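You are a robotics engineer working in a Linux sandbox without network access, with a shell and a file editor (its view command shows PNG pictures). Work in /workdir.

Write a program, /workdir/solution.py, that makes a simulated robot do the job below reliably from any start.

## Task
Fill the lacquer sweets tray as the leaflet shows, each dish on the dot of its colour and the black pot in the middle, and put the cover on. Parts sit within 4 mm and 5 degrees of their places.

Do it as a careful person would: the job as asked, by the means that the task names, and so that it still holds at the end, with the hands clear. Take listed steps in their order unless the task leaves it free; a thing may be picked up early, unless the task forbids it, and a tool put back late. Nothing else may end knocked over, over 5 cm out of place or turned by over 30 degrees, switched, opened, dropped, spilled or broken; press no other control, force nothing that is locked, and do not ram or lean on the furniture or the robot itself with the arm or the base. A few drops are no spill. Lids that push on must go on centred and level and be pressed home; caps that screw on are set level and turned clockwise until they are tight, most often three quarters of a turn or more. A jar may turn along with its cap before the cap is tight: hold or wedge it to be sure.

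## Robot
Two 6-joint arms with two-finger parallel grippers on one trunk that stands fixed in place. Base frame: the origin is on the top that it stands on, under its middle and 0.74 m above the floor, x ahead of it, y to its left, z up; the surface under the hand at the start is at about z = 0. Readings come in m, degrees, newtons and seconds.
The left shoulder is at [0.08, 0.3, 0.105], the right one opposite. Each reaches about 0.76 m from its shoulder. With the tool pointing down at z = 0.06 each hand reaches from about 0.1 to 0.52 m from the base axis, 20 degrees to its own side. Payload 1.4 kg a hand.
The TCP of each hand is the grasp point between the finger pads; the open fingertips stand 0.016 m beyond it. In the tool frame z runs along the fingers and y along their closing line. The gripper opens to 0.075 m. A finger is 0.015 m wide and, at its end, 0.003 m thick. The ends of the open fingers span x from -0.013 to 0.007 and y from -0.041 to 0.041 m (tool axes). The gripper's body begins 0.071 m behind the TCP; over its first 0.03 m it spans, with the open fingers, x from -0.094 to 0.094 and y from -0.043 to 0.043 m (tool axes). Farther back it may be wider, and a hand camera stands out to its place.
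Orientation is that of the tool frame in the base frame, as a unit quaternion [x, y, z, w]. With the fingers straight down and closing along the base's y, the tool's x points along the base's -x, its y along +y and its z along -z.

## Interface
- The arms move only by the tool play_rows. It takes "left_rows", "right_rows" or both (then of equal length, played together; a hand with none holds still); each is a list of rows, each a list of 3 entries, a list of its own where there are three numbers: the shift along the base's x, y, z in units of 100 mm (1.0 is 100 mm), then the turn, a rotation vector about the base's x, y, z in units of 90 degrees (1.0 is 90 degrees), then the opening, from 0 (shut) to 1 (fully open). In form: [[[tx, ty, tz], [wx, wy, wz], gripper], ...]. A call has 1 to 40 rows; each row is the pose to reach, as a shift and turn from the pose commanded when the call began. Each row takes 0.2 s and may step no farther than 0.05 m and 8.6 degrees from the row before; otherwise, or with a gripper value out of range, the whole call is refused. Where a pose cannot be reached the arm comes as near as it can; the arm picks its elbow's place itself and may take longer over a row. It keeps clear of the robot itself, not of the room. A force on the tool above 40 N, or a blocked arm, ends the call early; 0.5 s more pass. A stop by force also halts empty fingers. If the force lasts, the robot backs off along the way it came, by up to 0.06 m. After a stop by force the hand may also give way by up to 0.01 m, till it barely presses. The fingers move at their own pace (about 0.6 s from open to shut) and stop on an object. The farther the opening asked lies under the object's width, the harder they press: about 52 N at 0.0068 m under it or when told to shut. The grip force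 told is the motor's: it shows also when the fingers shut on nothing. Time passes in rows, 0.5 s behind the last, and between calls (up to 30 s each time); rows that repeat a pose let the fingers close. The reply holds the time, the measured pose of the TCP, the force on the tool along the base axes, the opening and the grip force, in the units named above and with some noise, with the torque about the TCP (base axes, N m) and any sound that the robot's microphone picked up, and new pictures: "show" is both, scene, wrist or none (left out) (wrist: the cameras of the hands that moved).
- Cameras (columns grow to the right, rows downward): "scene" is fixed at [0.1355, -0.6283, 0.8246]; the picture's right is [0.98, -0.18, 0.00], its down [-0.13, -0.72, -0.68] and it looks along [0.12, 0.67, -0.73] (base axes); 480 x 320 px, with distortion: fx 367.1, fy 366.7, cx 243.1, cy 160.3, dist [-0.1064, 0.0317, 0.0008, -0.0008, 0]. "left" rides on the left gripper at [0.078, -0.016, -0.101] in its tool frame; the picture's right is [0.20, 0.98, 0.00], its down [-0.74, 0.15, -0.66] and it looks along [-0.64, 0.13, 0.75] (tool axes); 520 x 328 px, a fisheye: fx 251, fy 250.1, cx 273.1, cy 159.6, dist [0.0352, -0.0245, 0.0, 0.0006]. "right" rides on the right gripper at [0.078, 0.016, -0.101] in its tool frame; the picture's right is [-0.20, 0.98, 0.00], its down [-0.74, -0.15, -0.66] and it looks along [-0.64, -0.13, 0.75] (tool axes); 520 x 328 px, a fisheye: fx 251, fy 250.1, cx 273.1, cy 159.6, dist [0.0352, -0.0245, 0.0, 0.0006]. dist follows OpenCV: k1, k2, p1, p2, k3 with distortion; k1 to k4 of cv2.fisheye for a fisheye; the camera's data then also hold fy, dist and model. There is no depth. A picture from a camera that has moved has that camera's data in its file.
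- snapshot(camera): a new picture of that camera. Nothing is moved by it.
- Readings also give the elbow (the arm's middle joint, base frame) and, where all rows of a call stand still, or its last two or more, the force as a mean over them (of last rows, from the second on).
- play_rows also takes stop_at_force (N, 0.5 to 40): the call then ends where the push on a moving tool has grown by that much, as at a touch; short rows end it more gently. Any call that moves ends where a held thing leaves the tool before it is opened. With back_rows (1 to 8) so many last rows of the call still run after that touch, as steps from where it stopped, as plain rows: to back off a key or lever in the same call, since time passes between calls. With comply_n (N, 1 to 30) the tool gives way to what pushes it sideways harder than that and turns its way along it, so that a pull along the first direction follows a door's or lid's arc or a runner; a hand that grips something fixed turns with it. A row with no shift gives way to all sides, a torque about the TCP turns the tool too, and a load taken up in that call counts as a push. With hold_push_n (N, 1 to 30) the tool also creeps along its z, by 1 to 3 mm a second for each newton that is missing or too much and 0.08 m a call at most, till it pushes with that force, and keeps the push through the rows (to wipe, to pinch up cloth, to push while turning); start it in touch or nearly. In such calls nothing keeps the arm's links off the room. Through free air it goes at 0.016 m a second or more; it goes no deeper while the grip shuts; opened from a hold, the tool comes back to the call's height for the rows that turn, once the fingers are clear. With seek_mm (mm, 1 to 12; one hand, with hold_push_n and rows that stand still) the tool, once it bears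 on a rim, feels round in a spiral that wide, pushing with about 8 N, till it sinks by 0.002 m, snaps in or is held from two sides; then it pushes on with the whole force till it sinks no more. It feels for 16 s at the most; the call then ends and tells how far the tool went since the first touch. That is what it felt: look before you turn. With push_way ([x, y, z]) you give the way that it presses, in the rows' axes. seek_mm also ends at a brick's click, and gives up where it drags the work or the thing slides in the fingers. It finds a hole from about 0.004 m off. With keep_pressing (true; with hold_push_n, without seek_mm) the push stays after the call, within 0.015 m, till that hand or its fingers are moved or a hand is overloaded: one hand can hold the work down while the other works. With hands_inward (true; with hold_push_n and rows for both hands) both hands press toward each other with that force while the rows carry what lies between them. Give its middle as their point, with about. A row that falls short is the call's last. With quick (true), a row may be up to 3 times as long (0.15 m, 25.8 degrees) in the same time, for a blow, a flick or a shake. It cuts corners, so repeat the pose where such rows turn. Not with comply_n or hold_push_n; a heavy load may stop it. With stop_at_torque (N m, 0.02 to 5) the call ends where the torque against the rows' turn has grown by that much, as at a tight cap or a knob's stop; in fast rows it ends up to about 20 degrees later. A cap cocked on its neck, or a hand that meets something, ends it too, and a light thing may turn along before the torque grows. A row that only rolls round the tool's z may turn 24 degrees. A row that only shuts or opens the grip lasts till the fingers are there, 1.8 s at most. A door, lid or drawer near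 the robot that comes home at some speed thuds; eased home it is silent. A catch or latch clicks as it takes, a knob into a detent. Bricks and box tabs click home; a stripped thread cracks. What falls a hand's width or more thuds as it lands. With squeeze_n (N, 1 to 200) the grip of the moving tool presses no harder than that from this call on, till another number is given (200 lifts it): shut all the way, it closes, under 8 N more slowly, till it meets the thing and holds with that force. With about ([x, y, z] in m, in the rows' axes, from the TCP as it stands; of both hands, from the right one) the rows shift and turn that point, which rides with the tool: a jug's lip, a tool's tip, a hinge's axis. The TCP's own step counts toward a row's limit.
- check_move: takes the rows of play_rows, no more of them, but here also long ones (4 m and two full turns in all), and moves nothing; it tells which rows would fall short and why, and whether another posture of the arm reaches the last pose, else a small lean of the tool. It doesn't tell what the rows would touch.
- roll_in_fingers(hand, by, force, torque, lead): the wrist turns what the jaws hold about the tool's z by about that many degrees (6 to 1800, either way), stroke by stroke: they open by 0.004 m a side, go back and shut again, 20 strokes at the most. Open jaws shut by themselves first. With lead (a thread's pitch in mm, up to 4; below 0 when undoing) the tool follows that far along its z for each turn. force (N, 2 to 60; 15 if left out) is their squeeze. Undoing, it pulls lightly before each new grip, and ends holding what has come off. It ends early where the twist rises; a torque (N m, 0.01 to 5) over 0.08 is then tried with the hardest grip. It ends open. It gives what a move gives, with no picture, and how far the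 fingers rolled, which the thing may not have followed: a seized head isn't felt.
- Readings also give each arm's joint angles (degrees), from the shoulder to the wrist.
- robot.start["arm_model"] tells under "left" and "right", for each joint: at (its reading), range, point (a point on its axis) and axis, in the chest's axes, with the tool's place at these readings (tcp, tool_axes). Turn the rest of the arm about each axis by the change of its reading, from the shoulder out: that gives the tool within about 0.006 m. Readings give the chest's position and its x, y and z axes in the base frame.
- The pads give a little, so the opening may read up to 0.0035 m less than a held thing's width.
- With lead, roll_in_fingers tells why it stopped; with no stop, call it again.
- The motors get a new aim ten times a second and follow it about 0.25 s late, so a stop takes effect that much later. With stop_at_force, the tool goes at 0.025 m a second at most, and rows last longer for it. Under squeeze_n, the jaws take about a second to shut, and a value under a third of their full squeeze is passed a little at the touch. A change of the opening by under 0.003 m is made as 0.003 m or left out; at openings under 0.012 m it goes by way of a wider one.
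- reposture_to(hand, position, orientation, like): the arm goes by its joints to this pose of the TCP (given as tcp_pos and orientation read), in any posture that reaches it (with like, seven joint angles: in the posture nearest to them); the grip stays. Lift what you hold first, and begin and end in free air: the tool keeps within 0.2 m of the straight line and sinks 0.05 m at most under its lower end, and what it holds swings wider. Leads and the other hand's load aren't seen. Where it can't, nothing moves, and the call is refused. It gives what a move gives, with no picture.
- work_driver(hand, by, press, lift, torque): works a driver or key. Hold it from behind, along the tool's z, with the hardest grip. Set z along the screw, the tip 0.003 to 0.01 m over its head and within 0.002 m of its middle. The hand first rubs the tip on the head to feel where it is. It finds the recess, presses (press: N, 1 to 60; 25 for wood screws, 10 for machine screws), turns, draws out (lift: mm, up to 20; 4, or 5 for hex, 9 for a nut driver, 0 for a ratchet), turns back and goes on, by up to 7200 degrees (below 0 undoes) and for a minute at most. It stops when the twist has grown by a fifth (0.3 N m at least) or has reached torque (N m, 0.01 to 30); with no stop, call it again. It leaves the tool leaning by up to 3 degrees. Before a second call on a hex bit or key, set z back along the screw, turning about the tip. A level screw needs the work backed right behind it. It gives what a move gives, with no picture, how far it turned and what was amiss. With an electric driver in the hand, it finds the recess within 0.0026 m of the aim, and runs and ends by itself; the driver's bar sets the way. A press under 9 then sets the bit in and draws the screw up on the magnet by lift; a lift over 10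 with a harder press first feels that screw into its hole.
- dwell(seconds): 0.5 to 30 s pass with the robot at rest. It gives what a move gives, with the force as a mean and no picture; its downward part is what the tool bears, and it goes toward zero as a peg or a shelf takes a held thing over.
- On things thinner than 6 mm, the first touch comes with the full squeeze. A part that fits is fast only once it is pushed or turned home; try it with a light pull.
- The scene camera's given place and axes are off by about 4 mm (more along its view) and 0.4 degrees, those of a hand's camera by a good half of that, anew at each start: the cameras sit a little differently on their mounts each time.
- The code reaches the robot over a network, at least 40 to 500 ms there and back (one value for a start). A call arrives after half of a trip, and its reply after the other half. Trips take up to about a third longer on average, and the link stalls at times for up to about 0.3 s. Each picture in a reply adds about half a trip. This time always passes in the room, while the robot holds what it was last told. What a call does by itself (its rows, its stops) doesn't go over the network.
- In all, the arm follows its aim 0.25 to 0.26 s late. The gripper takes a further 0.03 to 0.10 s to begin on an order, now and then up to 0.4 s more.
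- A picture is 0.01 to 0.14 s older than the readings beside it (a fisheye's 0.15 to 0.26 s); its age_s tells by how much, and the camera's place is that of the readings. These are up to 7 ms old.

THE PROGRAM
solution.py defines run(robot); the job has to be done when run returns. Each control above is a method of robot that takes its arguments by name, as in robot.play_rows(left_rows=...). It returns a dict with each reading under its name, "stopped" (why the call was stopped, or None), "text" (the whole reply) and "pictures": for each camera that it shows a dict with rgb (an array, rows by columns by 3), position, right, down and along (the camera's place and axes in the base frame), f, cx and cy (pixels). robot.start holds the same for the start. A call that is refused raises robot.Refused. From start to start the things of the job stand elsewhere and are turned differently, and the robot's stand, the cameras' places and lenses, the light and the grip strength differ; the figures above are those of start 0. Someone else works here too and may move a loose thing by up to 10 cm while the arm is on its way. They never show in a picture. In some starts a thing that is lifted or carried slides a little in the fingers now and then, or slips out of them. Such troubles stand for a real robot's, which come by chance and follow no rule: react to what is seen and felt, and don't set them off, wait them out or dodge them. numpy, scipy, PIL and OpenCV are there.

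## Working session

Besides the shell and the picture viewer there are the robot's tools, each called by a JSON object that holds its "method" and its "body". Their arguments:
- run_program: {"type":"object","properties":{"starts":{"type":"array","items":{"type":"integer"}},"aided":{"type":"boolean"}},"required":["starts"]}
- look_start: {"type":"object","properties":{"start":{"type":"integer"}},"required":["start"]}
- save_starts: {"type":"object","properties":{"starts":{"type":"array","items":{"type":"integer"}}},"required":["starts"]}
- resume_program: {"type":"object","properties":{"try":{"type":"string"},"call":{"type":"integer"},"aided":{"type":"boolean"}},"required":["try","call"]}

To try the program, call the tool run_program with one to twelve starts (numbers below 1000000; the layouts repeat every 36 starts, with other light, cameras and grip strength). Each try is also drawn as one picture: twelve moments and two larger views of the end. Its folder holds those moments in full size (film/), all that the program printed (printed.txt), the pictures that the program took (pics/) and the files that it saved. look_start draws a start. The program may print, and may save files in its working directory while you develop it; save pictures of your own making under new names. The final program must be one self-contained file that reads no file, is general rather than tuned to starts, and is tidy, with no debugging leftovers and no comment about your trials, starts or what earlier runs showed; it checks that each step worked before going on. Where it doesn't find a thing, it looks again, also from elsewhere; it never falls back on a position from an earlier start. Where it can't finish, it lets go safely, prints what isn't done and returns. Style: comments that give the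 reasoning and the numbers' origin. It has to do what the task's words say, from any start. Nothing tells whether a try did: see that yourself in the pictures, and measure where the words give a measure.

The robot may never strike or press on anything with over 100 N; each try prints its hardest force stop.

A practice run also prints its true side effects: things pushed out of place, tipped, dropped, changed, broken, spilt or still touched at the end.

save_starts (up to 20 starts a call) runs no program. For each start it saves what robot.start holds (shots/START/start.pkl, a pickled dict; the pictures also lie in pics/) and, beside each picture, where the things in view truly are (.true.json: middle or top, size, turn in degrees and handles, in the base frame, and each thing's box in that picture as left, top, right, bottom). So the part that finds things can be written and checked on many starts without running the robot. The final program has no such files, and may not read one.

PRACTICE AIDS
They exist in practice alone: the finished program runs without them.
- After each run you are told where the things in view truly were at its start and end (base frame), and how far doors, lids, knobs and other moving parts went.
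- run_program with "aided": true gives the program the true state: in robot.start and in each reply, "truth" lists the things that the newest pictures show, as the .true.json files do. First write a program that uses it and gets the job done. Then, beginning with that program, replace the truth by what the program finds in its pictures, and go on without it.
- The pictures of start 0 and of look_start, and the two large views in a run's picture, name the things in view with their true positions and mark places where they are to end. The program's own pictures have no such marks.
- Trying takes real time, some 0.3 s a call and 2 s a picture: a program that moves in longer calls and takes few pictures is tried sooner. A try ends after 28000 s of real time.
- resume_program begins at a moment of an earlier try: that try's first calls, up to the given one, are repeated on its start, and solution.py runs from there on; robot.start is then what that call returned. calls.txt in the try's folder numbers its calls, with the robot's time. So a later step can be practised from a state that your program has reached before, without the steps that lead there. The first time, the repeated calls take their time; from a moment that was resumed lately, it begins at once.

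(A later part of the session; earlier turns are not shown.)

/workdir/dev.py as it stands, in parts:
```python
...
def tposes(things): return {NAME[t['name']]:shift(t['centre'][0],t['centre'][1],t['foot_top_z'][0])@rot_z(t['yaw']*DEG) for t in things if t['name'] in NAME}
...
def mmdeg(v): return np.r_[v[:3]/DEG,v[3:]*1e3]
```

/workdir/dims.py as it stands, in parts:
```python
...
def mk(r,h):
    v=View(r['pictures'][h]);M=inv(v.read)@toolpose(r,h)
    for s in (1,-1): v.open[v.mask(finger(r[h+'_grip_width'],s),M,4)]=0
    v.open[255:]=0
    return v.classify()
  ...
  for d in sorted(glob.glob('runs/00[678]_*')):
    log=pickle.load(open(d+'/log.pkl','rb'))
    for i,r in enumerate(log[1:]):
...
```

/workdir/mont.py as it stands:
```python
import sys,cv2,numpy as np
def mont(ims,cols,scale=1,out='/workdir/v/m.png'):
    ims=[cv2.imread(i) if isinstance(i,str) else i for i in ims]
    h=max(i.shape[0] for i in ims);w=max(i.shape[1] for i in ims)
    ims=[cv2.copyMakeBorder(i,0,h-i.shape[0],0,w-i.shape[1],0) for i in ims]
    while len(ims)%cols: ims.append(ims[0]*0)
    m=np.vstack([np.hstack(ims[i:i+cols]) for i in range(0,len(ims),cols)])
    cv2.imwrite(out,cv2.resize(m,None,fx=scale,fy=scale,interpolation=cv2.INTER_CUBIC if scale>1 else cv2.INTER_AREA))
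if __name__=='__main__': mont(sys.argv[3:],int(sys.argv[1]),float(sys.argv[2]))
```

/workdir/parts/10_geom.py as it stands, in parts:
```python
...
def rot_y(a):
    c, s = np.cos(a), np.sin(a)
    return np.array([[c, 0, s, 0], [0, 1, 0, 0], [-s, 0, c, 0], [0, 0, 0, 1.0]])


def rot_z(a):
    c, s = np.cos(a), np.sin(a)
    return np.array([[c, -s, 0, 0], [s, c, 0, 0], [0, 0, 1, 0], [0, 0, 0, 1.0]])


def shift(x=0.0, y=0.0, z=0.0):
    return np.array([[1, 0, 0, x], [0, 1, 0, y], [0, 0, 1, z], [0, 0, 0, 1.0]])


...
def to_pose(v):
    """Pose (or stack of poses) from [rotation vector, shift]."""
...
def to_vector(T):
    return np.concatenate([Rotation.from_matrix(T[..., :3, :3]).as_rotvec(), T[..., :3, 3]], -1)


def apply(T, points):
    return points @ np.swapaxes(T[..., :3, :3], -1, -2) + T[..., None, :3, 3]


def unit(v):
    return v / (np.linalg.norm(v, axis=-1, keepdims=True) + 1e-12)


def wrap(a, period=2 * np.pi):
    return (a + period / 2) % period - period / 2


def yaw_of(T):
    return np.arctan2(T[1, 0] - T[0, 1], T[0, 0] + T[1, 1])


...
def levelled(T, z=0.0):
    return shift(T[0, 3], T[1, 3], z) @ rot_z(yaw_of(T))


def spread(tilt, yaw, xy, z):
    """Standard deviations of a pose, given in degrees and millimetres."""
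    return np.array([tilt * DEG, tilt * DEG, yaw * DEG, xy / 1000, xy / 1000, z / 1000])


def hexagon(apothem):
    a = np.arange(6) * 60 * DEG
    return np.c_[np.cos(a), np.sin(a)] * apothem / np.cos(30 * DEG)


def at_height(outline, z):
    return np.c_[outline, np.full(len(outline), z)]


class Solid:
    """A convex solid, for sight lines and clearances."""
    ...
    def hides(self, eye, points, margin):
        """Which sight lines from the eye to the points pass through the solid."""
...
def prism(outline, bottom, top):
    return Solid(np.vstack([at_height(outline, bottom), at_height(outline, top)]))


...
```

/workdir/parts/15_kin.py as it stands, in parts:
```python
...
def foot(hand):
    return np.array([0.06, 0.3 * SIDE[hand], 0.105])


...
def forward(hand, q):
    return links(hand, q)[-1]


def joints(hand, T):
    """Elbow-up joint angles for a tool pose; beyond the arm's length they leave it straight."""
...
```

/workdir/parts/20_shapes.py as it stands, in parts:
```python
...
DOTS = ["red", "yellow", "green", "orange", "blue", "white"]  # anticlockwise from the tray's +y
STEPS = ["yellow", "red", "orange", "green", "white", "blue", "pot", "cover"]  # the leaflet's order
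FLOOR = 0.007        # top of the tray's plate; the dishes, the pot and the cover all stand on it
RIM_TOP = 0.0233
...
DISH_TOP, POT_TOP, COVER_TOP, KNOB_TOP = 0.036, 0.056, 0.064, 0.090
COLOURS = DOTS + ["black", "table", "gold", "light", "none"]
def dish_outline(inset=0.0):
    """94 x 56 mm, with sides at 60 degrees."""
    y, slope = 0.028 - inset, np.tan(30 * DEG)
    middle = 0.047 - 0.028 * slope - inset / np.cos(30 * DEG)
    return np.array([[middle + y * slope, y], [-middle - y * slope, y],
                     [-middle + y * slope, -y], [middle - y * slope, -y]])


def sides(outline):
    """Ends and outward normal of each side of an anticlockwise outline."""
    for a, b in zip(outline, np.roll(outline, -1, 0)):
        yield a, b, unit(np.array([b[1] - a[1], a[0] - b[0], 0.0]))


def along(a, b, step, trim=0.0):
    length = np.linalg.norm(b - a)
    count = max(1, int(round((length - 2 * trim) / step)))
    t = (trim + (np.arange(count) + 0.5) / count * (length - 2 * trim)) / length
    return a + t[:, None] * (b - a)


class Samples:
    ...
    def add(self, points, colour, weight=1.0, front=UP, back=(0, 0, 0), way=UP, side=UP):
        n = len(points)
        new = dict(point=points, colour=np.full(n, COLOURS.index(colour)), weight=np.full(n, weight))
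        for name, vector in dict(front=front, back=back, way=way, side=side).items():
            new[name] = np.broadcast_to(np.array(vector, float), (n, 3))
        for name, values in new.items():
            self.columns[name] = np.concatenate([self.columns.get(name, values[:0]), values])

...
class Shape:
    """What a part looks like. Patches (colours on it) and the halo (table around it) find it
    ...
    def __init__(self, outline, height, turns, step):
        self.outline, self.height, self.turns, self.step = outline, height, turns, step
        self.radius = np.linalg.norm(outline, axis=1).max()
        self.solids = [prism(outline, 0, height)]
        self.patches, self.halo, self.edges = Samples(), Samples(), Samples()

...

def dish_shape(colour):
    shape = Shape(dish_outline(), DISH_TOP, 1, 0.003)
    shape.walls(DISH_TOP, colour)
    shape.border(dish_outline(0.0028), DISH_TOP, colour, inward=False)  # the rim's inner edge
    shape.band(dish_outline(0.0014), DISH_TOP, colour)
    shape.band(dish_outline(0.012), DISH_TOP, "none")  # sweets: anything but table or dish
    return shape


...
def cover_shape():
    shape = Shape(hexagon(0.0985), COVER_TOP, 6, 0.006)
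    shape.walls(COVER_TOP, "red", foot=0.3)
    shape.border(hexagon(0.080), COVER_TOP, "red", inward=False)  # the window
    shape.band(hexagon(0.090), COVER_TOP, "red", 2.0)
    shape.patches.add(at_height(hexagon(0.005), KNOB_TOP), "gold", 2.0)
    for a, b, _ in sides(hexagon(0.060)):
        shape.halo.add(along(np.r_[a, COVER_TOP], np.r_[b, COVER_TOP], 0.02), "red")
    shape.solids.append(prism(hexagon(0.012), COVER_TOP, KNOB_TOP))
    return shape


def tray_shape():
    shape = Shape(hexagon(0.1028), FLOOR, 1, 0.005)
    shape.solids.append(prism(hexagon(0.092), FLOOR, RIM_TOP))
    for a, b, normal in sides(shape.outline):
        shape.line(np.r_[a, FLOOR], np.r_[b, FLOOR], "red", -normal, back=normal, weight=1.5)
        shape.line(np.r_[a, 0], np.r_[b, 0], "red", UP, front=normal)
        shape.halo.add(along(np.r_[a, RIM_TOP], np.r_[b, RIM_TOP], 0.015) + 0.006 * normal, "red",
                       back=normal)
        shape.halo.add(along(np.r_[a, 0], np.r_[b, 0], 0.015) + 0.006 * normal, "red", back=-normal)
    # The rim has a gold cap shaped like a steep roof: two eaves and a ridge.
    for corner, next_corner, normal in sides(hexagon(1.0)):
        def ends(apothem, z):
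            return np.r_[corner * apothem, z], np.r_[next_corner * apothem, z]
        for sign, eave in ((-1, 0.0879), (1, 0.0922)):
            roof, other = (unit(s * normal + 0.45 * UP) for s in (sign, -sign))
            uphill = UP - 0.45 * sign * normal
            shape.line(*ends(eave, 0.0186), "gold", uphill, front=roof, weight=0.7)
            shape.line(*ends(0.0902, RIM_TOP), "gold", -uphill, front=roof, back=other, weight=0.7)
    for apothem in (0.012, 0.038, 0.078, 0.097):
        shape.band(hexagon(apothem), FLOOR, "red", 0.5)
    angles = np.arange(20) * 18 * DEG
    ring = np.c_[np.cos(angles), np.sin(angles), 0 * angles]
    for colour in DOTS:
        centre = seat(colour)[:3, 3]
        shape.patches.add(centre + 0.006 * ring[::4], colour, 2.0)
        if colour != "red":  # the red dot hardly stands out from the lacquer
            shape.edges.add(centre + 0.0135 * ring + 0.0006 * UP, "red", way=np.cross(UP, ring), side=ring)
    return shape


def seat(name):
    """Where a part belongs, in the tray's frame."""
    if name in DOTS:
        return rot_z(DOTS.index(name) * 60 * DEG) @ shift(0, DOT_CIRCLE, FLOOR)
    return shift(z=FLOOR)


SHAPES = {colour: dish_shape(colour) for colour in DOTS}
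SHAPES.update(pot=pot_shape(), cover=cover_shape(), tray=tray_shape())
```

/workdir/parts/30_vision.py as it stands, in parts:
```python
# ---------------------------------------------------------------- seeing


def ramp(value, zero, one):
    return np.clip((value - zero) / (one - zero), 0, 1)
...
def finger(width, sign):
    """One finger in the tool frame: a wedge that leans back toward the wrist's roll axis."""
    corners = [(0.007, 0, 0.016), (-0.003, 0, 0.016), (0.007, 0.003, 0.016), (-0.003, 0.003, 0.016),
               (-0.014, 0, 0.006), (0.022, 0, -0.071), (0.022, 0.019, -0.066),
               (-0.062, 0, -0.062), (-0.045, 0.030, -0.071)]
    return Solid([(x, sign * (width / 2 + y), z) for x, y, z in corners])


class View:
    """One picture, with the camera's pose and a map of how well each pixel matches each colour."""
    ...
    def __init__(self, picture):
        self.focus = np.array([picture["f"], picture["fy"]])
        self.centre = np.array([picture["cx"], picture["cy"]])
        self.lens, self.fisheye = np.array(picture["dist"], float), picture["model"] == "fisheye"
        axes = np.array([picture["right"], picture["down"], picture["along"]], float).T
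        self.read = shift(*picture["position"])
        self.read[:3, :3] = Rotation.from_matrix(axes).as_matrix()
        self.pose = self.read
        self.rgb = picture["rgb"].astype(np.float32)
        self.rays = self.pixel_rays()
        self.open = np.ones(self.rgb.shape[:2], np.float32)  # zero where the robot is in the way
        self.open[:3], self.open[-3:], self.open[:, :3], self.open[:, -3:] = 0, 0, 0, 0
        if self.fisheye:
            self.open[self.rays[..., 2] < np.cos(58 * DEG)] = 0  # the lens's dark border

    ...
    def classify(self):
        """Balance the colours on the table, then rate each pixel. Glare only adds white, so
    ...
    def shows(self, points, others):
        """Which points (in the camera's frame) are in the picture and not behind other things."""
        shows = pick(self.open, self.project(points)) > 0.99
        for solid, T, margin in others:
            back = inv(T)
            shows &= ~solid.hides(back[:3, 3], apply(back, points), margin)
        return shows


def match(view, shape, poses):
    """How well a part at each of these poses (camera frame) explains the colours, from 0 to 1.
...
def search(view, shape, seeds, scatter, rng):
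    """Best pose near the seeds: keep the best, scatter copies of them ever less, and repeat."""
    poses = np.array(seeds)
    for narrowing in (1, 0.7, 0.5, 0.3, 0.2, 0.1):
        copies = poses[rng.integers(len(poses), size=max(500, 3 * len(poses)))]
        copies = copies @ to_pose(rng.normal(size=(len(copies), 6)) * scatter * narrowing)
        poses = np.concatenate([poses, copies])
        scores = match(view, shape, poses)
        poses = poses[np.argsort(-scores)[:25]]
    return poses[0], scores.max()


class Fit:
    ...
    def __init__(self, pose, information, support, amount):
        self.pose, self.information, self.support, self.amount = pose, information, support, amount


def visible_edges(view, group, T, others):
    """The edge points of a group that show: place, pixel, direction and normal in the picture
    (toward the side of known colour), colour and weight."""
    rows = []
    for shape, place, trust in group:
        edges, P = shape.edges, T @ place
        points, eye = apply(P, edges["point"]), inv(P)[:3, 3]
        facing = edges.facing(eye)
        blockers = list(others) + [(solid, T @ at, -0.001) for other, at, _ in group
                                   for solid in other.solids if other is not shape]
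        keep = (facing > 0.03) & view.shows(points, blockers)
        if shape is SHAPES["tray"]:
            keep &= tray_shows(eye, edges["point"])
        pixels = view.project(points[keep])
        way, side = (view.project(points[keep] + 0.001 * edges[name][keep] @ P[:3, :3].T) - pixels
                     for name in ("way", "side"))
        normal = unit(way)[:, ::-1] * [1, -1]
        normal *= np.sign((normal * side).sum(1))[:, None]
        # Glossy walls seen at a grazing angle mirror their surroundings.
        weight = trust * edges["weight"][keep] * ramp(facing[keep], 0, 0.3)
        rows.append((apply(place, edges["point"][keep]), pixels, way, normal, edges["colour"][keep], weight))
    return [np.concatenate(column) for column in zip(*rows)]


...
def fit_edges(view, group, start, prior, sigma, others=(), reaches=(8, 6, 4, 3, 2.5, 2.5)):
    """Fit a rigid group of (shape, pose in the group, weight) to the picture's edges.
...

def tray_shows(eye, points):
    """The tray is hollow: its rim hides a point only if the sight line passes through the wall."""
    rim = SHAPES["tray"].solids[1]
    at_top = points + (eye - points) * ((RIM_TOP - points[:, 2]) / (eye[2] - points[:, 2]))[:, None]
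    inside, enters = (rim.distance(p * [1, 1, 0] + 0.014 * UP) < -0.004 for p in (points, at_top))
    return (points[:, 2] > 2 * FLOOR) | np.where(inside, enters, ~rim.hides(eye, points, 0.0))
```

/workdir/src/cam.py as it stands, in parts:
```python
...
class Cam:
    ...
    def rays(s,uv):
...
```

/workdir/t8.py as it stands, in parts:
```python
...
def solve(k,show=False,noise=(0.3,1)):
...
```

View /workdir/v/m.png

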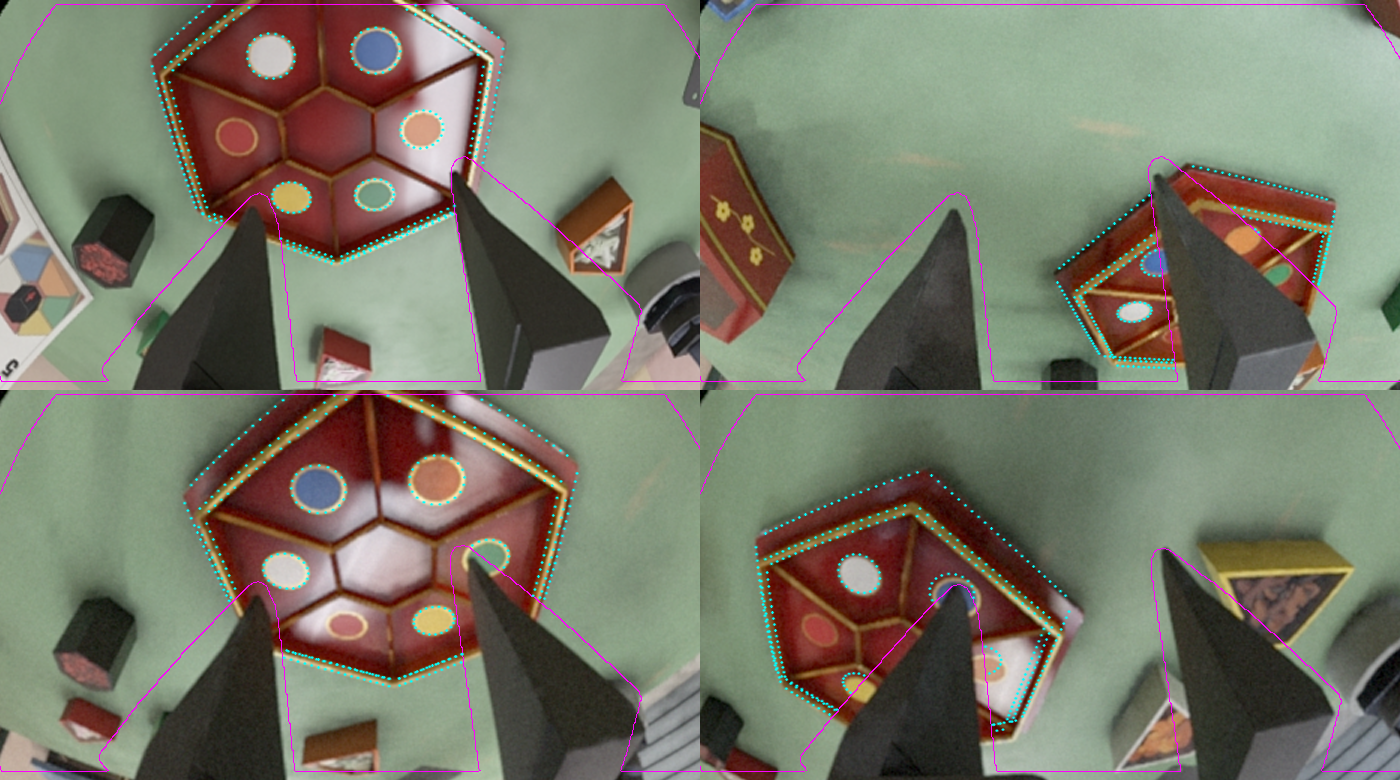

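```bash
cd /workdir
python3 - <<'E'
s=open('parts/20_shapes.py').read()
s=s.replace('''        self.solids = [prism(outline, 0, height)]
''','''        self.solids = [prism(outline, 0, height)]  # what must not be hit
        self.screens = list(self.solids)           # what cannot be seen through
        self.twins = [np.eye(4)]                   # poses in which it looks nearly the same
''')
s=s.replace('''def dish_shape(colour):
    shape = Shape(dish_outline(), DISH_TOP, 1, 0.003)
''','''def ring_solids(section):
    """A hexagonal ring as six solids, from its section's (apothem, height) corners."""
    return [Solid([(*corner * apothem, z) for corner in (a, b) for apothem, z in section])
            for a, b, _ in sides(hexagon(1.0))]


def dish_shape(colour):
    shape = Shape(dish_outline(), DISH_TOP, 1, 0.003)
    # It is a triangle with one corner cut off, so a third of a turn nearly matches.
    shape.twins = [shift(y=0.001) @ rot_z(a * DEG) @ shift(y=-0.001) for a in (0, 120, 240)]
''')
s=s.replace('''    shape.solids.append(prism(hexagon(0.012), COVER_TOP, KNOB_TOP))
''','''    knob = prism(hexagon(0.012), COVER_TOP, KNOB_TOP)
    shape.solids.append(knob)
    shape.screens = [knob] + ring_solids([(0.093, 0), (0.0985, 0), (0.0985, COVER_TOP), (0.080, COVER_TOP)])
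''')
a=s.index('def tray_shape');b=s.index('def seat')
s=s[:a]+'''def tray_shape(filled=()):
    """The tray; for the rough search its dishes, if it has any yet, count as a part of it."""
    shape = Shape(hexagon(0.1028), FLOOR, 1, 0.005)
    shape.solids.append(prism(hexagon(0.0922), FLOOR, RIM_TOP))
    shape.screens = ring_solids(list(itertools.product((0.0892, 0.0908), (FLOOR, RIM_TOP - 0.001))))
    shape.twins = [rot_z(k * 60 * DEG) for k in range(6)]
    skyline = FLOOR + DISH_TOP if filled else RIM_TOP
    for a, b, normal in sides(shape.outline):
        shape.line(np.r_[a, FLOOR], np.r_[b, FLOOR], "red", -normal, back=normal, weight=1.5)
        shape.line(np.r_[a, 0], np.r_[b, 0], "red", UP, front=normal)
        for z, back in ((skyline, normal), (0, -normal)):
            shape.halo.add(along(np.r_[a, z], np.r_[b, z], 0.015) + 0.006 * normal, "red", back=back)
        ledge = along(np.r_[0.95 * a, FLOOR], np.r_[0.95 * b, FLOOR], 0.015)
        shape.patches.add(ledge, "red", 0.7, back=-normal - 0.3 * UP)
    # The rim has a gold cap shaped like a steep roof: two eaves and a ridge.
    for a, b, normal in sides(hexagon(1.0)):
        for sign, apothem in ((-1, 0.0880), (1, 0.0923)):
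            roof, other = (unit(s * normal + 0.45 * UP) for s in (sign, -sign))
            uphill = UP - 0.45 * sign * normal
            eave = 0.0184 - 0.0006 * sign
            shape.line(np.r_[apothem * a, eave], np.r_[apothem * b, eave], "gold", uphill,
                       front=roof, weight=0.6)
            shape.line(np.r_[0.0904 * a, RIM_TOP], np.r_[0.0904 * b, RIM_TOP], "gold", -uphill,
                       front=roof, back=other, weight=0.7)
    angles = np.arange(20) * 18 * DEG
    ring = np.c_[np.cos(angles), np.sin(angles), 0 * angles]
    for colour in DOTS:
        place = seat(colour)
        centre = place[:3, 3] + 0.0008 * UP
        if colour in filled:
            for a, b, _ in sides(dish_outline(0.0014)):
                shape.patches.add(apply(place, along(np.r_[a, DISH_TOP], np.r_[b, DISH_TOP], 0.012)), colour)
            continue
        shape.patches.add(centre + 0.006 * ring[::4], colour, 2.0)
        shape.patches.add(centre + 0.021 * ring[::2], "red", 0.5)
        if colour != "red":  # the red dot hardly stands out from the lacquer
            shape.edges.add(centre + 0.0135 * ring, "red", way=np.cross(UP, ring), side=ring)
    return shape


def leaflet_shape():
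    """An A3 card leaning back by 27 degrees, with its foot along x and its face toward -y."""
    shape = Shape(np.array([(-0.21, 0), (0.21, 0), (0.21, 0.193), (-0.21, 0.193)]), 0.265, 1, 0.02)
    top = np.array([0, 0.134, 0.265])
    shape.solids = shape.screens = [Solid([*at_height(shape.outline, 0), top + [0.21, 0, 0], top - [0.21, 0, 0]])]
    face, corner = unit(np.cross([1, 0, 0], top)), np.array([0.21, 0, 0])
    for level in (0.03, 0.25, 0.5, 0.75, 0.97):
        shape.patches.add(along(-corner, corner, 0.02) + level * top, "white", 2.0 if level < 0.1 else 1.0, face)
    shape.halo.add(along(-corner, corner, 0.02) - [0, 0.012, 0], "white")
    for sign in (-1, 1):
        shape.halo.add(along(0 * top, 0.5 * top, 0.02) + sign * 1.07 * corner, "white")
    return shape


'''+s[b:]
s=s.replace("tray=tray_shape())","tray=tray_shape(), leaflet=leaflet_shape())")
open('parts/20_shapes.py','w').write(s)

s=open('parts/30_vision.py').read()
s=s[:s.index('def tray_shows')]
s=s.replace('''        blockers = list(others) + [(solid, T @ at, -0.001) for other, at, _ in group
                                   for solid in other.solids if other is not shape]
        keep = (facing > 0.03) & view.shows(points, blockers)
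        if shape is SHAPES["tray"]:
            keep &= tray_shows(eye, edges["point"])
''','''        keep = facing > 0.03
        keep[keep] = view.shows(points[keep], screens)
''').replace('''    rows = []
    for shape, place, trust in group:''','''    rows, screens = [], list(others) + [(shape, T @ place) for shape, place, _ in group]
    for shape, place, trust in group:''')
s=s.replace('''        for solid, T, margin in others:
            back = inv(T)
            shows &= ~solid.hides(back[:3, 3], apply(back, points), margin)
''','''        for shape, T in others:
            back = inv(T)
            for solid in shape.screens:  # slightly shrunk, so that nothing hides its own edges
                shows &= ~solid.hides(back[:3, 3], apply(back, points), -0.0003)
''')
s=s.replace('''        copies = copies @ to_pose(rng.normal(size=(len(copies), 6)) * scatter * narrowing)
''','''        copies[::3] = copies[::3] @ np.array(shape.twins)[rng.integers(len(shape.twins), size=len(copies[::3]))]
        copies = copies @ to_pose(rng.normal(size=(len(copies), 6)) * scatter * narrowing)
''').replace("size=max(500, 3 * len(poses))","size=max(500, 2 * len(poses))")
s+='''def blobs(view, name, ignore):
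    """Likely places of a part: for each blob of its colour, the points of the table under it."""
    colour = {"pot": "black", "cover": "red", "tray": "red"}.get(name, name)
    shape = SHAPES[name]
    ground = view.ground(0.6 * shape.height)
    inside = ((ground > TABLE_LOW) & (ground < TABLE_HIGH)).all(-1)
    mask = (view.maps[COLOURS.index(colour)] > 0.5) & (view.open > 0) & inside & ~ignore
    joined = cv2.morphologyEx(mask.astype(np.uint8), cv2.MORPH_CLOSE, np.ones((5, 5), np.uint8))
    count, labels, stats, _ = cv2.connectedComponentsWithStats(joined)
    found = []
    for label in 1 + np.argsort(-stats[1:, cv2.CC_STAT_AREA])[:5]:
        points = ground[labels == label]
        if len(points) >= 15 and np.ptp(points, axis=0).max() > 0.6 * shape.radius:
            found.append(points)
    return found


'''
s=s.replace('''# ---------------------------------------------------------------- seeing
''','''# ---------------------------------------------------------------- seeing

TABLE_LOW, TABLE_HIGH = np.array([-0.04, -0.72]), np.array([0.74, 0.72])  # where things can stand
''')
open('parts/30_vision.py','w').write(s)
E
cat > parts/40_estimate.py <<'E'
# ---------------------------------------------------------------- where things truly are


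class Estimate:
    """Kalman filter over the arms' errors and the places of the things that lie flat on the table.

    The joint readings are off by some degrees, so every fitted part also calibrates the arm that
    saw it. Per arm the state holds constant joint offsets, offsets that hold only near the present
    posture (play and sag), and the camera's slip on its mount; per part x, y and yaw."""

    STEADY = np.array([1.2, 1.2, 1.2, 1.5, 1.8, 3.5]) * DEG
    PASSING = np.array([0.25, 0.35, 0.35, 0.35, 0.3, 0.3]) * DEG
    SLOTS = {name: 36 + 3 * i for i, name in enumerate(STEPS + ["tray"])}

    def __init__(self, mounts):
        self.mounts = mounts
        arm = np.r_[self.STEADY, self.PASSING, spread(0.25, 0.25, 1.5, 1.5)]
        self.x = np.zeros(36 + 3 * len(self.SLOTS))
        self.P = np.diag(np.r_[arm, arm, np.ones(3 * len(self.SLOTS))] ** 2)
        self.posture = {hand: np.zeros(6) for hand in HANDS}

    def offsets(self, hand, x=None):
        i, x = 18 * HANDS.index(hand), self.x if x is None else x
        return x[i:i + 6] + x[i + 6:i + 12]

    def mount(self, hand, x=None):
        i, x = 18 * HANDS.index(hand), self.x if x is None else x
        return self.mounts[hand] @ to_pose(x[i + 12:i + 18])

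    def camera(self, hand, q, x=None):
        return forward(hand, q + self.offsets(hand, x)) @ self.mount(hand, x)

    def part(self, name, x=None):
        i, x = self.SLOTS[name], self.x if x is None else x
        return shift(x[i], x[i + 1]) @ rot_z(x[i + 2])

    def arrive(self, hand, q):
        """The farther the arm has moved, the less of its passing error stays."""
        kept = 0.9 * np.exp(-np.abs(q - self.posture[hand]).max() / (50 * DEG))
        self.posture[hand] = q
        rows = 18 * HANDS.index(hand) + np.arange(6, 12)
        self.x[rows] *= kept
        self.P[rows] *= kept
        self.P[:, rows] *= kept
        self.P[rows, rows] += (1 - kept ** 2) * self.PASSING ** 2

    def put(self, name, T):
        """Start a part afresh at about this pose."""
        rows = self.SLOTS[name] + np.arange(3)
        self.x[rows] = T[0, 3], T[1, 3], yaw_of(T)
        self.P[rows], self.P[:, rows] = 0, 0
        self.P[rows, rows] = 0.05 ** 2, 0.05 ** 2, 0.3 ** 2

    def observe(self, name, hand, q, fit):
        """Take in a fit, unless it contradicts the state; tell whether it was taken."""
        noise = 4 * np.linalg.inv(fit.information + np.eye(6)) + np.diag(spread(0.4, 0.2, 0.3, 0.4) ** 2)
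        if name != "tray":  # small parts give their distance less surely
            sight = unit(inv(fit.pose)[:3, 3])
            noise[3:, 3:] += np.outer(sight, sight) * (0.012 * np.linalg.norm(fit.pose[:3, 3])) ** 2
        seen = fit.pose @ nearest_turn(name, fit.pose, inv(self.camera(hand, q)) @ self.part(name))

        def miss(x):
            return to_vector(inv(seen) @ inv(self.camera(hand, q, x)) @ self.part(name, x))

        residual, H = miss(self.x), np.zeros((6, len(self.x)))
        for i in np.r_[18 * HANDS.index(hand) + np.arange(18), self.SLOTS[name] + np.arange(3)]:
            H[:, i] = (miss(self.x + 1e-5 * np.eye(len(self.x))[i]) - residual) / 1e-5
        S = H @ self.P @ H.T + noise
        if residual @ np.linalg.solve(S, residual) > 30:  # six degrees of freedom
            return False
        gain = np.linalg.solve(S, H @ self.P).T
        self.x -= gain @ residual
        self.P -= gain @ S @ gain.T
        return True


def nearest_turn(name, T, goal):
    """The turn of a symmetric part that brings its pose T nearest to the goal."""
    period = 2 * np.pi / SHAPES[name].turns
    angle = yaw_of(inv(T) @ goal)
    return rot_z(angle - wrap(angle, period))


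E
cat > parts/50_arm.py <<'E'
# ---------------------------------------------------------------- moving

FULL_OPENING = 0.075


class Setback(Exception):
    """A step did not go as planned; the job looks again and plans anew."""


def read_pose(reply, hand):
    T = shift(*reply[hand + "_tcp_pos"])
    T[:3, :3] = Rotation.from_quat(reply[hand + "_orientation"]).as_matrix()
    return T


def gap(A, B):
    """Distance and angle between two poses."""
    v = to_vector(inv(A) @ B)
    return np.linalg.norm(v[3:]), np.linalg.norm(v[:3])


def line(A, B):
    """Closely spaced poses along the straight way from A to B."""
    v = to_vector(inv(A) @ B)
    count = int(max(np.linalg.norm(v[3:]) / 0.008, np.linalg.norm(v[:3]) / (2 * DEG))) + 1
    return list(A @ to_pose(np.outer(np.arange(1, count + 1) / count, v)))


def outline_points(solid, step):
    """Points on a solid's edges and across it, for testing clearances."""
    corners = solid.corners
    points = [along(a, b, step) for a, b in itertools.combinations(corners, 2) if np.linalg.norm(b - a) > step]
    points = np.vstack([corners] + points)
    return points[solid.distance(points) > -1e-4]


# The gripper's body with its camera, and the wrist behind it (tool frame).
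BODY = np.vstack([outline_points(box((-0.094, 0.098), (-0.046, 0.046), (-0.115, -0.071)), 0.025),
                  outline_points(box((-0.085, -0.005), (-0.04, 0.04), (-0.27, -0.115)), 0.04)])
FINGER = outline_points(finger(0, 1), 0.010)


def finger_points(width):
    one = FINGER + [0, width / 2, 0]
    return np.vstack([one, one * [1, -1, 1]])


class Arm:
    """One arm, addressed in true poses: the estimated joint offsets are taken out of every command."""

    def __init__(self, robot, hand, estimate):
        self.robot, self.hand, self.estimate = robot, hand, estimate
        self.opening = FULL_OPENING
        self.held = None          # name of the part in the fingers
        self.held_seen = None     # its pose in the camera's frame
        self.trim = np.zeros(6)   # what friction and load need on top of the command
        self.read(robot.start)
        # Rows count from the commanded pose, which is known only after an absolute move.
        self.command = read_pose(robot.start, hand)
        self.command[2, 3] = max(self.command[2, 3], 0.135)
        self.read(robot.reposture_to(hand=hand, position=self.command[:3, 3].tolist(),
                                     orientation=robot.start[hand + "_orientation"]))

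    def read(self, reply):
        self.q = joints(self.hand, read_pose(reply, self.hand))
        self.width = reply[self.hand + "_grip_width"]

    def tool(self):
        return forward(self.hand, self.q + self.estimate.offsets(self.hand))

    def grasp(self):
        """The tool's pose in the frame of the part that it holds."""
        return inv(self.estimate.mount(self.hand) @ self.held_seen)

    def slack(self, T):
        """How far the tightest joint stays inside its range at this pose."""
        q = joints(self.hand, T) - self.estimate.offsets(self.hand)
        return min((q - LOWEST).min(), (HIGHEST - q).min())

    def leaned(self, T, angle):
        """The pose with the fingers swung away from the arm's foot, which is how the wrist's
        short pitch range reaches high or far."""
        x, y = T[:2, 3] - foot(self.hand)[:2]
        heading = rot_z(np.arctan2(y, x))
        out = heading @ rot_y(-angle) @ inv(heading) @ T
        out[:3, 3] = T[:3, 3]
        return out

    def within_reach(self, T, most, slack=0.0):
        """The pose, leaned as little as it takes; None if the most does not do."""
        for angle in np.arange(0, most + 1e-6, 1.5 * DEG):
            leaned = self.leaned(T, angle)
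            if self.slack(leaned) >= slack:
                return leaned
        return None

    def play(self, poses, pace=0.03, pause=2, **options):
        """Follow closely spaced true poses at `pace` metres a row; tell why it stopped, if it did."""
        aims, offsets = [self.command], self.trim - self.estimate.offsets(self.hand)
        for T in poses:
            aims += line(aims[-1], forward(self.hand, joints(self.hand, T) + offsets))
        rows = [self.command]
        for aim, following in zip(aims[1:], aims[2:]):
            distance, angle = gap(rows[-1], following)
            if distance > pace or angle > min(8, 270 * pace) * DEG:
                rows.append(aim)
        rows = rows[1:] + [aims[-1]] * (1 + pause)
        for first in range(0, len(rows), 40):
            batch = rows[first:first + 40]
            steps = [[(10 * (T[:3, 3] - self.command[:3, 3])).tolist(),
                      (to_vector(T @ inv(self.command))[:3] / (90 * DEG)).tolist(),
                      self.opening / FULL_OPENING] for T in batch]
            reply = self.robot.play_rows(**{self.hand + "_rows": steps}, **options)
            self.read(reply)
            self.command = batch[-1]
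            if reply["stopped"]:  # a stopped arm is told to stay where it is
                self.command, self.trim = read_pose(reply, self.hand), np.zeros(6)
                return reply["stopped"]
        return None

    def settle(self, goal, tolerance, tries=3):
        """Friction leaves the arm a millimetre or two short: aim beyond until the readings agree."""
        for _ in range(tries):
            distance, angle = gap(self.tool(), goal)
            if distance < tolerance and angle < tolerance / 0.07:
                break
            error = joints(self.hand, goal) - self.estimate.offsets(self.hand) - self.q
            self.trim = np.clip(self.trim + 0.8 * error, -2 * DEG, 2 * DEG)
            self.play([goal], pause=1)

    def set_opening(self, width, **options):
        self.opening = min(width, FULL_OPENING)
        self.play([], pause=6 if width == 0 else 3, **options)

    def snapshot(self):
        view = View(self.robot.snapshot(camera=self.hand)["pictures"][self.hand])
        view.hand, view.q = self.hand, joints(self.hand, view.read @ inv(self.estimate.mounts[self.hand]))
        self.q = view.q
        self.estimate.arrive(self.hand, view.q)
        view.pose = self.estimate.camera(self.hand, view.q)
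        for sign in (-1, 1):
            view.open[view.mask(finger(self.width, sign), inv(self.estimate.mounts[self.hand]), 4)] = 0
        view.open[view.rays[..., 1] > 0.36] = 0  # the gripper's body
        return view.classify()


E
cat > parts/60_world.py <<'E'
# ---------------------------------------------------------------- keeping track of the parts


class World:
    """Where every part is, as the pictures tell it."""

    def __init__(self, estimate):
        self.estimate = estimate
        self.flat = set()    # parts that lie flat on the table, with their places in the estimate
        self.askew = {}      # poses of the parts that do not
        self.seated = {}     # poses, in the tray's frame, of the parts that are in their places
        self.rng = np.random.default_rng(0)

    def pose(self, name):
        if name in self.seated:
            return self.pose("tray") @ self.seated[name]
        return self.estimate.part(name) if name in self.flat else self.askew.get(name)

    def known(self):
        return [*sorted(self.flat), *self.askew, *self.seated]

    def forget(self, name):
        self.flat.discard(name)
        self.askew.pop(name, None)
        self.seated.pop(name, None)

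    def lay(self, name, T):
        self.forget(name)
        self.flat.add(name)
        self.estimate.put(name, T)

    def model(self, name):
        """The shape to search for and the group to fit. Seated parts move with the tray and hide
        most of it, so they join its group."""
        if name != "tray":
            return SHAPES[name], [(SHAPES[name], np.eye(4), 1.0)]
        shape = tray_shape([part for part in self.seated if part in DOTS])
        return shape, [(shape, np.eye(4), 1.0)] + [(SHAPES[part], T, 0.3) for part, T in self.seated.items()]

    def screens(self, view, name):
        """The other things, which may stand in front of a part."""
        skip = {name, *self.seated} if name == "tray" else {name}
        return view.carried + [(SHAPES[other], inv(view.pose) @ self.pose(other))
                               for other in self.known() if other not in skip]

    def refine(self, view, name, T, sigma, scatter=None):
        """Fit a part near the pose T (camera frame), after a rough search if a scatter is given."""
        shape, group = self.model(name)
        start = T if scatter is None else search(view, shape, [T], scatter, self.rng)[0]
        fit = fit_edges(view, group, start, T, sigma, self.screens(view, name))
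        fit.match = match(view, shape, fit.pose[None])[0]
        return fit

    def track(self, view, name):
        """Fit a part where it is expected; None if it is not there."""
        T = inv(view.pose) @ self.pose(name)
        sigma = spread(2, 6, 15, 6) if name in self.flat else spread(8, 8, 15, 10)
        fit = self.refine(view, name, T, sigma)
        if fit.support < 0.65:
            fit = max(fit, self.refine(view, name, T, sigma, spread(0.7, 5, 8, 2)), key=lambda f: f.amount)
        return fit if fit.support > 0.45 and fit.amount > 15 and fit.match > 0.15 else None

    def detect(self, view, name, fallen=False):
        """The best fit of a part anywhere in the picture, or None. A part that has fallen may lie
        on the tray or lean on something."""
        shape, group = self.model(name)
        ignore = np.zeros(view.open.shape, bool)
        if name not in ("tray", "cover"):
            for other in ["cover", "leaflet"] + ([] if fallen else ["tray"]):
                if self.pose(other) is not None:
                    ignore |= view.mask(SHAPES[other].solids[0], inv(view.pose) @ self.pose(other), 0)
        best, back = None, inv(view.pose)
        for points in blobs(view, name, ignore):
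            seeds = np.zeros((500, 6))
            seeds[:, 2] = self.rng.uniform(-np.pi, np.pi, len(seeds))
            # The blob may be the whole part or only its rim, so try its middle as well as its points.
            seeds[:, 3:5] = points[self.rng.integers(len(points), size=len(seeds))]
            seeds[::2, 3:5] = points.mean(0) + self.rng.normal(size=(250, 2)) * 0.3 * shape.radius
            seeds[:, 5] = self.rng.uniform(0, 0.045, len(seeds)) * fallen
            scatter = spread(10, 12, 10, 8) if fallen else spread(0.7, 12, 200 * shape.radius, 3)
            T, score = search(view, shape, back @ to_pose(seeds), scatter, self.rng)
            if score < 0.25:
                continue
            prior = T if fallen else back @ levelled(view.pose @ T)
            sigma = spread(15, 10, 20, 20) if fallen else spread(2, 10, 30, 10)
            fit = fit_edges(view, group, T, prior, sigma, view.carried, reaches=(6, 4, 3, 2.5))
            fit.match = match(view, shape, fit.pose[None])[0]
            if best is None or fit.merit() > best.merit():
                best = fit
        return best if best is not None and best.merit() > 0.2 else None

    def record(self, view, name, fit):
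        """Enter a fit: as another look at a part, as its new place, or as a pose off the table."""
        T = view.pose @ fit.pose
        if view.hand is None:  # the scene camera is good for a rough place only
            self.lay(name, T)
            return
        if not (name in self.flat and self.estimate.observe(name, view.hand, view.q, fit)):
            self.lay(name, T)
            if not self.estimate.observe(name, view.hand, view.q, fit) and name != "tray":
                self.flat.discard(name)
                self.askew[name] = T
        view.pose = self.estimate.camera(view.hand, view.q)

    def in_sight(self, view, name):
        """The share of a part's outline that should show in this picture, if it is near enough."""
        T = inv(view.pose) @ self.pose(name)
        if np.linalg.norm(T[:3, 3]) > 0.45:
            return 0.0
        shape = SHAPES[name]
        return view.shows(apply(T, at_height(shape.outline, shape.height)), self.screens(view, name)).mean()

    def update(self, view, name):
        """Find a part in this picture, where it was or elsewhere; tell whether it was found."""
        fit = self.track(view, name) if self.pose(name) is not None else None
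        if fit is None:
            fit = self.detect(view, name)
        if fit is not None:
            self.record(view, name, fit)
        return fit is not None

    def glance(self, view, skip):
        """Check on whatever else is in plain sight, since someone may have moved it."""
        for name in sorted(self.flat - set(skip)):
            if self.in_sight(view, name) > 0.7:
                self.update(view, name)

    def take_stock(self, views, names):
        """Find parts in a set of pictures. The best find says where a part is; the other finds
        that agree with it calibrate the arms."""
        for name in names:
            finds = []
            for view in views:
                if view.hand is not None:
                    view.pose = self.estimate.camera(view.hand, view.q)
                fit = self.detect(view, name)
                if fit is not None:
                    finds.append((view, fit, view.pose @ fit.pose))
            if not finds:
                continue
            finds.sort(key=lambda find: -find[1].merit())
            best = finds[0][2]
            self.lay(name, best)
            for view, fit, T in finds:
                distance, angle = gap(T @ nearest_turn(name, T, best), best)
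                if view.hand is not None and distance < 0.05 and angle < 15 * DEG:
                    self.estimate.arrive(view.hand, view.q)
                    self.estimate.observe(name, view.hand, view.q, fit)

    def find_leaflet(self, views):
        """It only has to be kept clear of, so a coarse grid over the far side of the table will do."""
        grid = np.array([(0, 0, yaw * DEG, x, y, 0) for yaw in range(-114, -65, 6)
                         for x in np.arange(0.52, 0.74, 0.01) for y in np.arange(-0.4, 0.4, 0.02)])
        poses = to_pose(grid)
        scores = sum(match(view, SHAPES["leaflet"], inv(view.pose) @ poses) ** 2 for view in views)
        if scores.max() > 0.15:
            self.askew["leaflet"] = poses[scores.argmax()]


E
python3 - <<'E'
s=open('/workdir/parts/30_vision.py').read()
s=s.replace('''        self.pose, self.information, self.support, self.amount = pose, information, support, amount
''','''        self.pose, self.information, self.support, self.amount = pose, information, support, amount
        self.match = 0.0

    def merit(self):
        """Colours and edges both have to agree, on enough of the part."""
        return self.match * self.support * min(1.0, self.amount / 40)
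''').replace('''        self.pose = self.read
''','''        self.pose = self.read
        self.hand, self.q = None, None  # the arm that took it, and its joint readings
        self.carried = []               # shape and pose (camera frame) of a part in the fingers
''')
open('/workdir/parts/30_vision.py','w').write(s)
E
cat > t11.py <<'E'
exec(open('dev.py').read())
class Fake:
    def __init__(s,st):s.start=st
    def reposture_to(s,**k):return s.start
    def snapshot(s,camera):return s.r
for d in sys.argv[1:]:
    log=pickle.load(open(d+'/log.pkl','rb'));st=log[0]['start'];rb=Fake(st);tp=tposes(st['truth'])
    est=Estimate({h:inv(read_pose(st,h))@View(st['pictures'][h]).read for h in HANDS});arms={h:Arm(rb,h,est) for h in HANDS};w=World(est);views=[]
    for r in log[1:]:
        if r['tag']=='survey':rb.r=r;views.append(arms[r['hand']].snapshot())
        if r['tag']=='scene':views.append(View(r['pictures']['scene']).classify())
    od=w.detect;got={}
    def det(v,n,**k):
        f=od(v,n,**k)
        if f:
            T=v.pose@f.pose;e=gap(T@nearest_turn(n,T,tp[n]),tp[n]);got.setdefault(n,[]).append('%d:%.2f%s'%(views.index(v),f.merit(),'X' if e[0]>.05 else 'y' if e[1]>.3 else ''))
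        return f
    w.detect=det;t0=time.time()
    w.take_stock(views,['tray','cover']);w.find_leaflet(views);w.take_stock(views,STEPS[:-1]);print(d,'%.1fs'%(time.time()-t0),est.offsets('left')/DEG,est.offsets('right')/DEG)
    tp['leaflet']=tp['leaflet']@shift(y=-.0965)
    for n in tp:
        T=w.pose(n);print('  %-7s'%n,None if T is None else mmdeg(to_vector(inv(tp[n])@T@nearest_turn(n,T,tp[n])))[2:5],*got.get(n,[]))
E
python3 t11.py runs/008*
```

```text
runs/008_start15 20.1s [ 0.75 -0.38  0.48  1.80 -1.45  1.38] [-0.13 -1.31  0.11  2.00 -0.88 -2.75]
  tray    [-1.50  5.77 -2.53] 4:0.64 5:0.64 6:0.70 8:0.47
  red     [-0.65 -6.29 -5.50] 0:0.34y 1:0.36y 2:0.49
  yellow  [-1.26 10.68  2.08] 5:0.57 6:0.71 7:0.59 8:0.32
  green   [ 1.43  8.44 -2.26] 2:0.42 8:0.25
  orange  [-1.39  2.65  2.91] 1:0.40 4:0.52 5:0.44
  blue    [-1.16 12.67  3.19] 5:0.39y 6:0.56 7:0.45y
  white   [ 1.57 -7.99 -0.77] 0:0.73 1:0.61 8:0.58
  pot     [ 1.32 -9.56 -3.37] 4:0.28 6:0.44
  cover   [-1.30 -5.60 14.87] 5:0.49 7:0.41 8:0.34
  leaflet [ 1.00 -4.43  6.41]
runs/008_start25 21.4s [ 0.75 -0.34  0.34  4.59 -1.49 -2.64] [ 0.13 -0.13  1.31  1.15  1.22 -1.21]
  tray    [  1.02 -13.02   1.88] 0:0.25X 1:0.52 4:0.68 5:0.49 6:0.39
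  red     [ 1.36 -2.80 18.13] 0:0.44
  yellow  [ 1.06  7.23  9.84] 4:0.61 5:0.61 6:0.65 8:0.40
  green   [  1.08 -14.11  10.18] 0:0.38 1:0.33 2:0.33 5:0.25
  orange  [  0.88   7.38 -16.00] 0:0.53 1:0.50 2:0.30 4:0.46 5:0.36
  blue    [  0.87   2.86  11.45] 6:0.82 7:0.51 8:0.34
  white   [  0.55  15.17  17.17] 1:0.78 2:0.81 3:0.83 8:0.27X
  pot     [ -1.66  -8.60 -16.98] 2:0.40
  cover   [ -0.31  -4.35 -16.44] 4:0.29 8:0.20
  leaflet [  1.00   1.88 -11.48]
runs/008_start31 23.0s [ 2.92 -1.17  0.59  1.61  1.65 -7.01] [-0.97 -0.55  0.20  2.66  0.84  1.41]
  tray    [-0.23  9.52  4.67] 0:0.52X 1:0.52 4:0.77 5:0.65 6:0.31 8:0.47
  red     [ 0.45  0.91 -8.43] 1:0.40 2:0.53
  yellow  [ 0.40 11.42 -5.92] 5:0.63 6:0.63 7:0.60 8:0.24
  green   [ 126.12   24.65    0.54] 0:0.40 2:0.27 3:0.37y 5:0.42y 8:0.24
  orange  [  62.21 -136.93 -212.26] 1:0.22X 2:0.22X
  blue    [ 0.05 -1.42 14.51] 5:0.59 6:0.68 7:0.49
  white   [  0.15   1.57 -10.79] 0:0.69 1:0.61
  pot     [ 2.72 -4.94  3.48] 0:0.34 2:0.48
  cover   [ 0.26  2.15 -9.76] 4:0.25 5:0.25 7:0.31 8:0.71
  leaflet [-1.00 -3.55  7.55]
```

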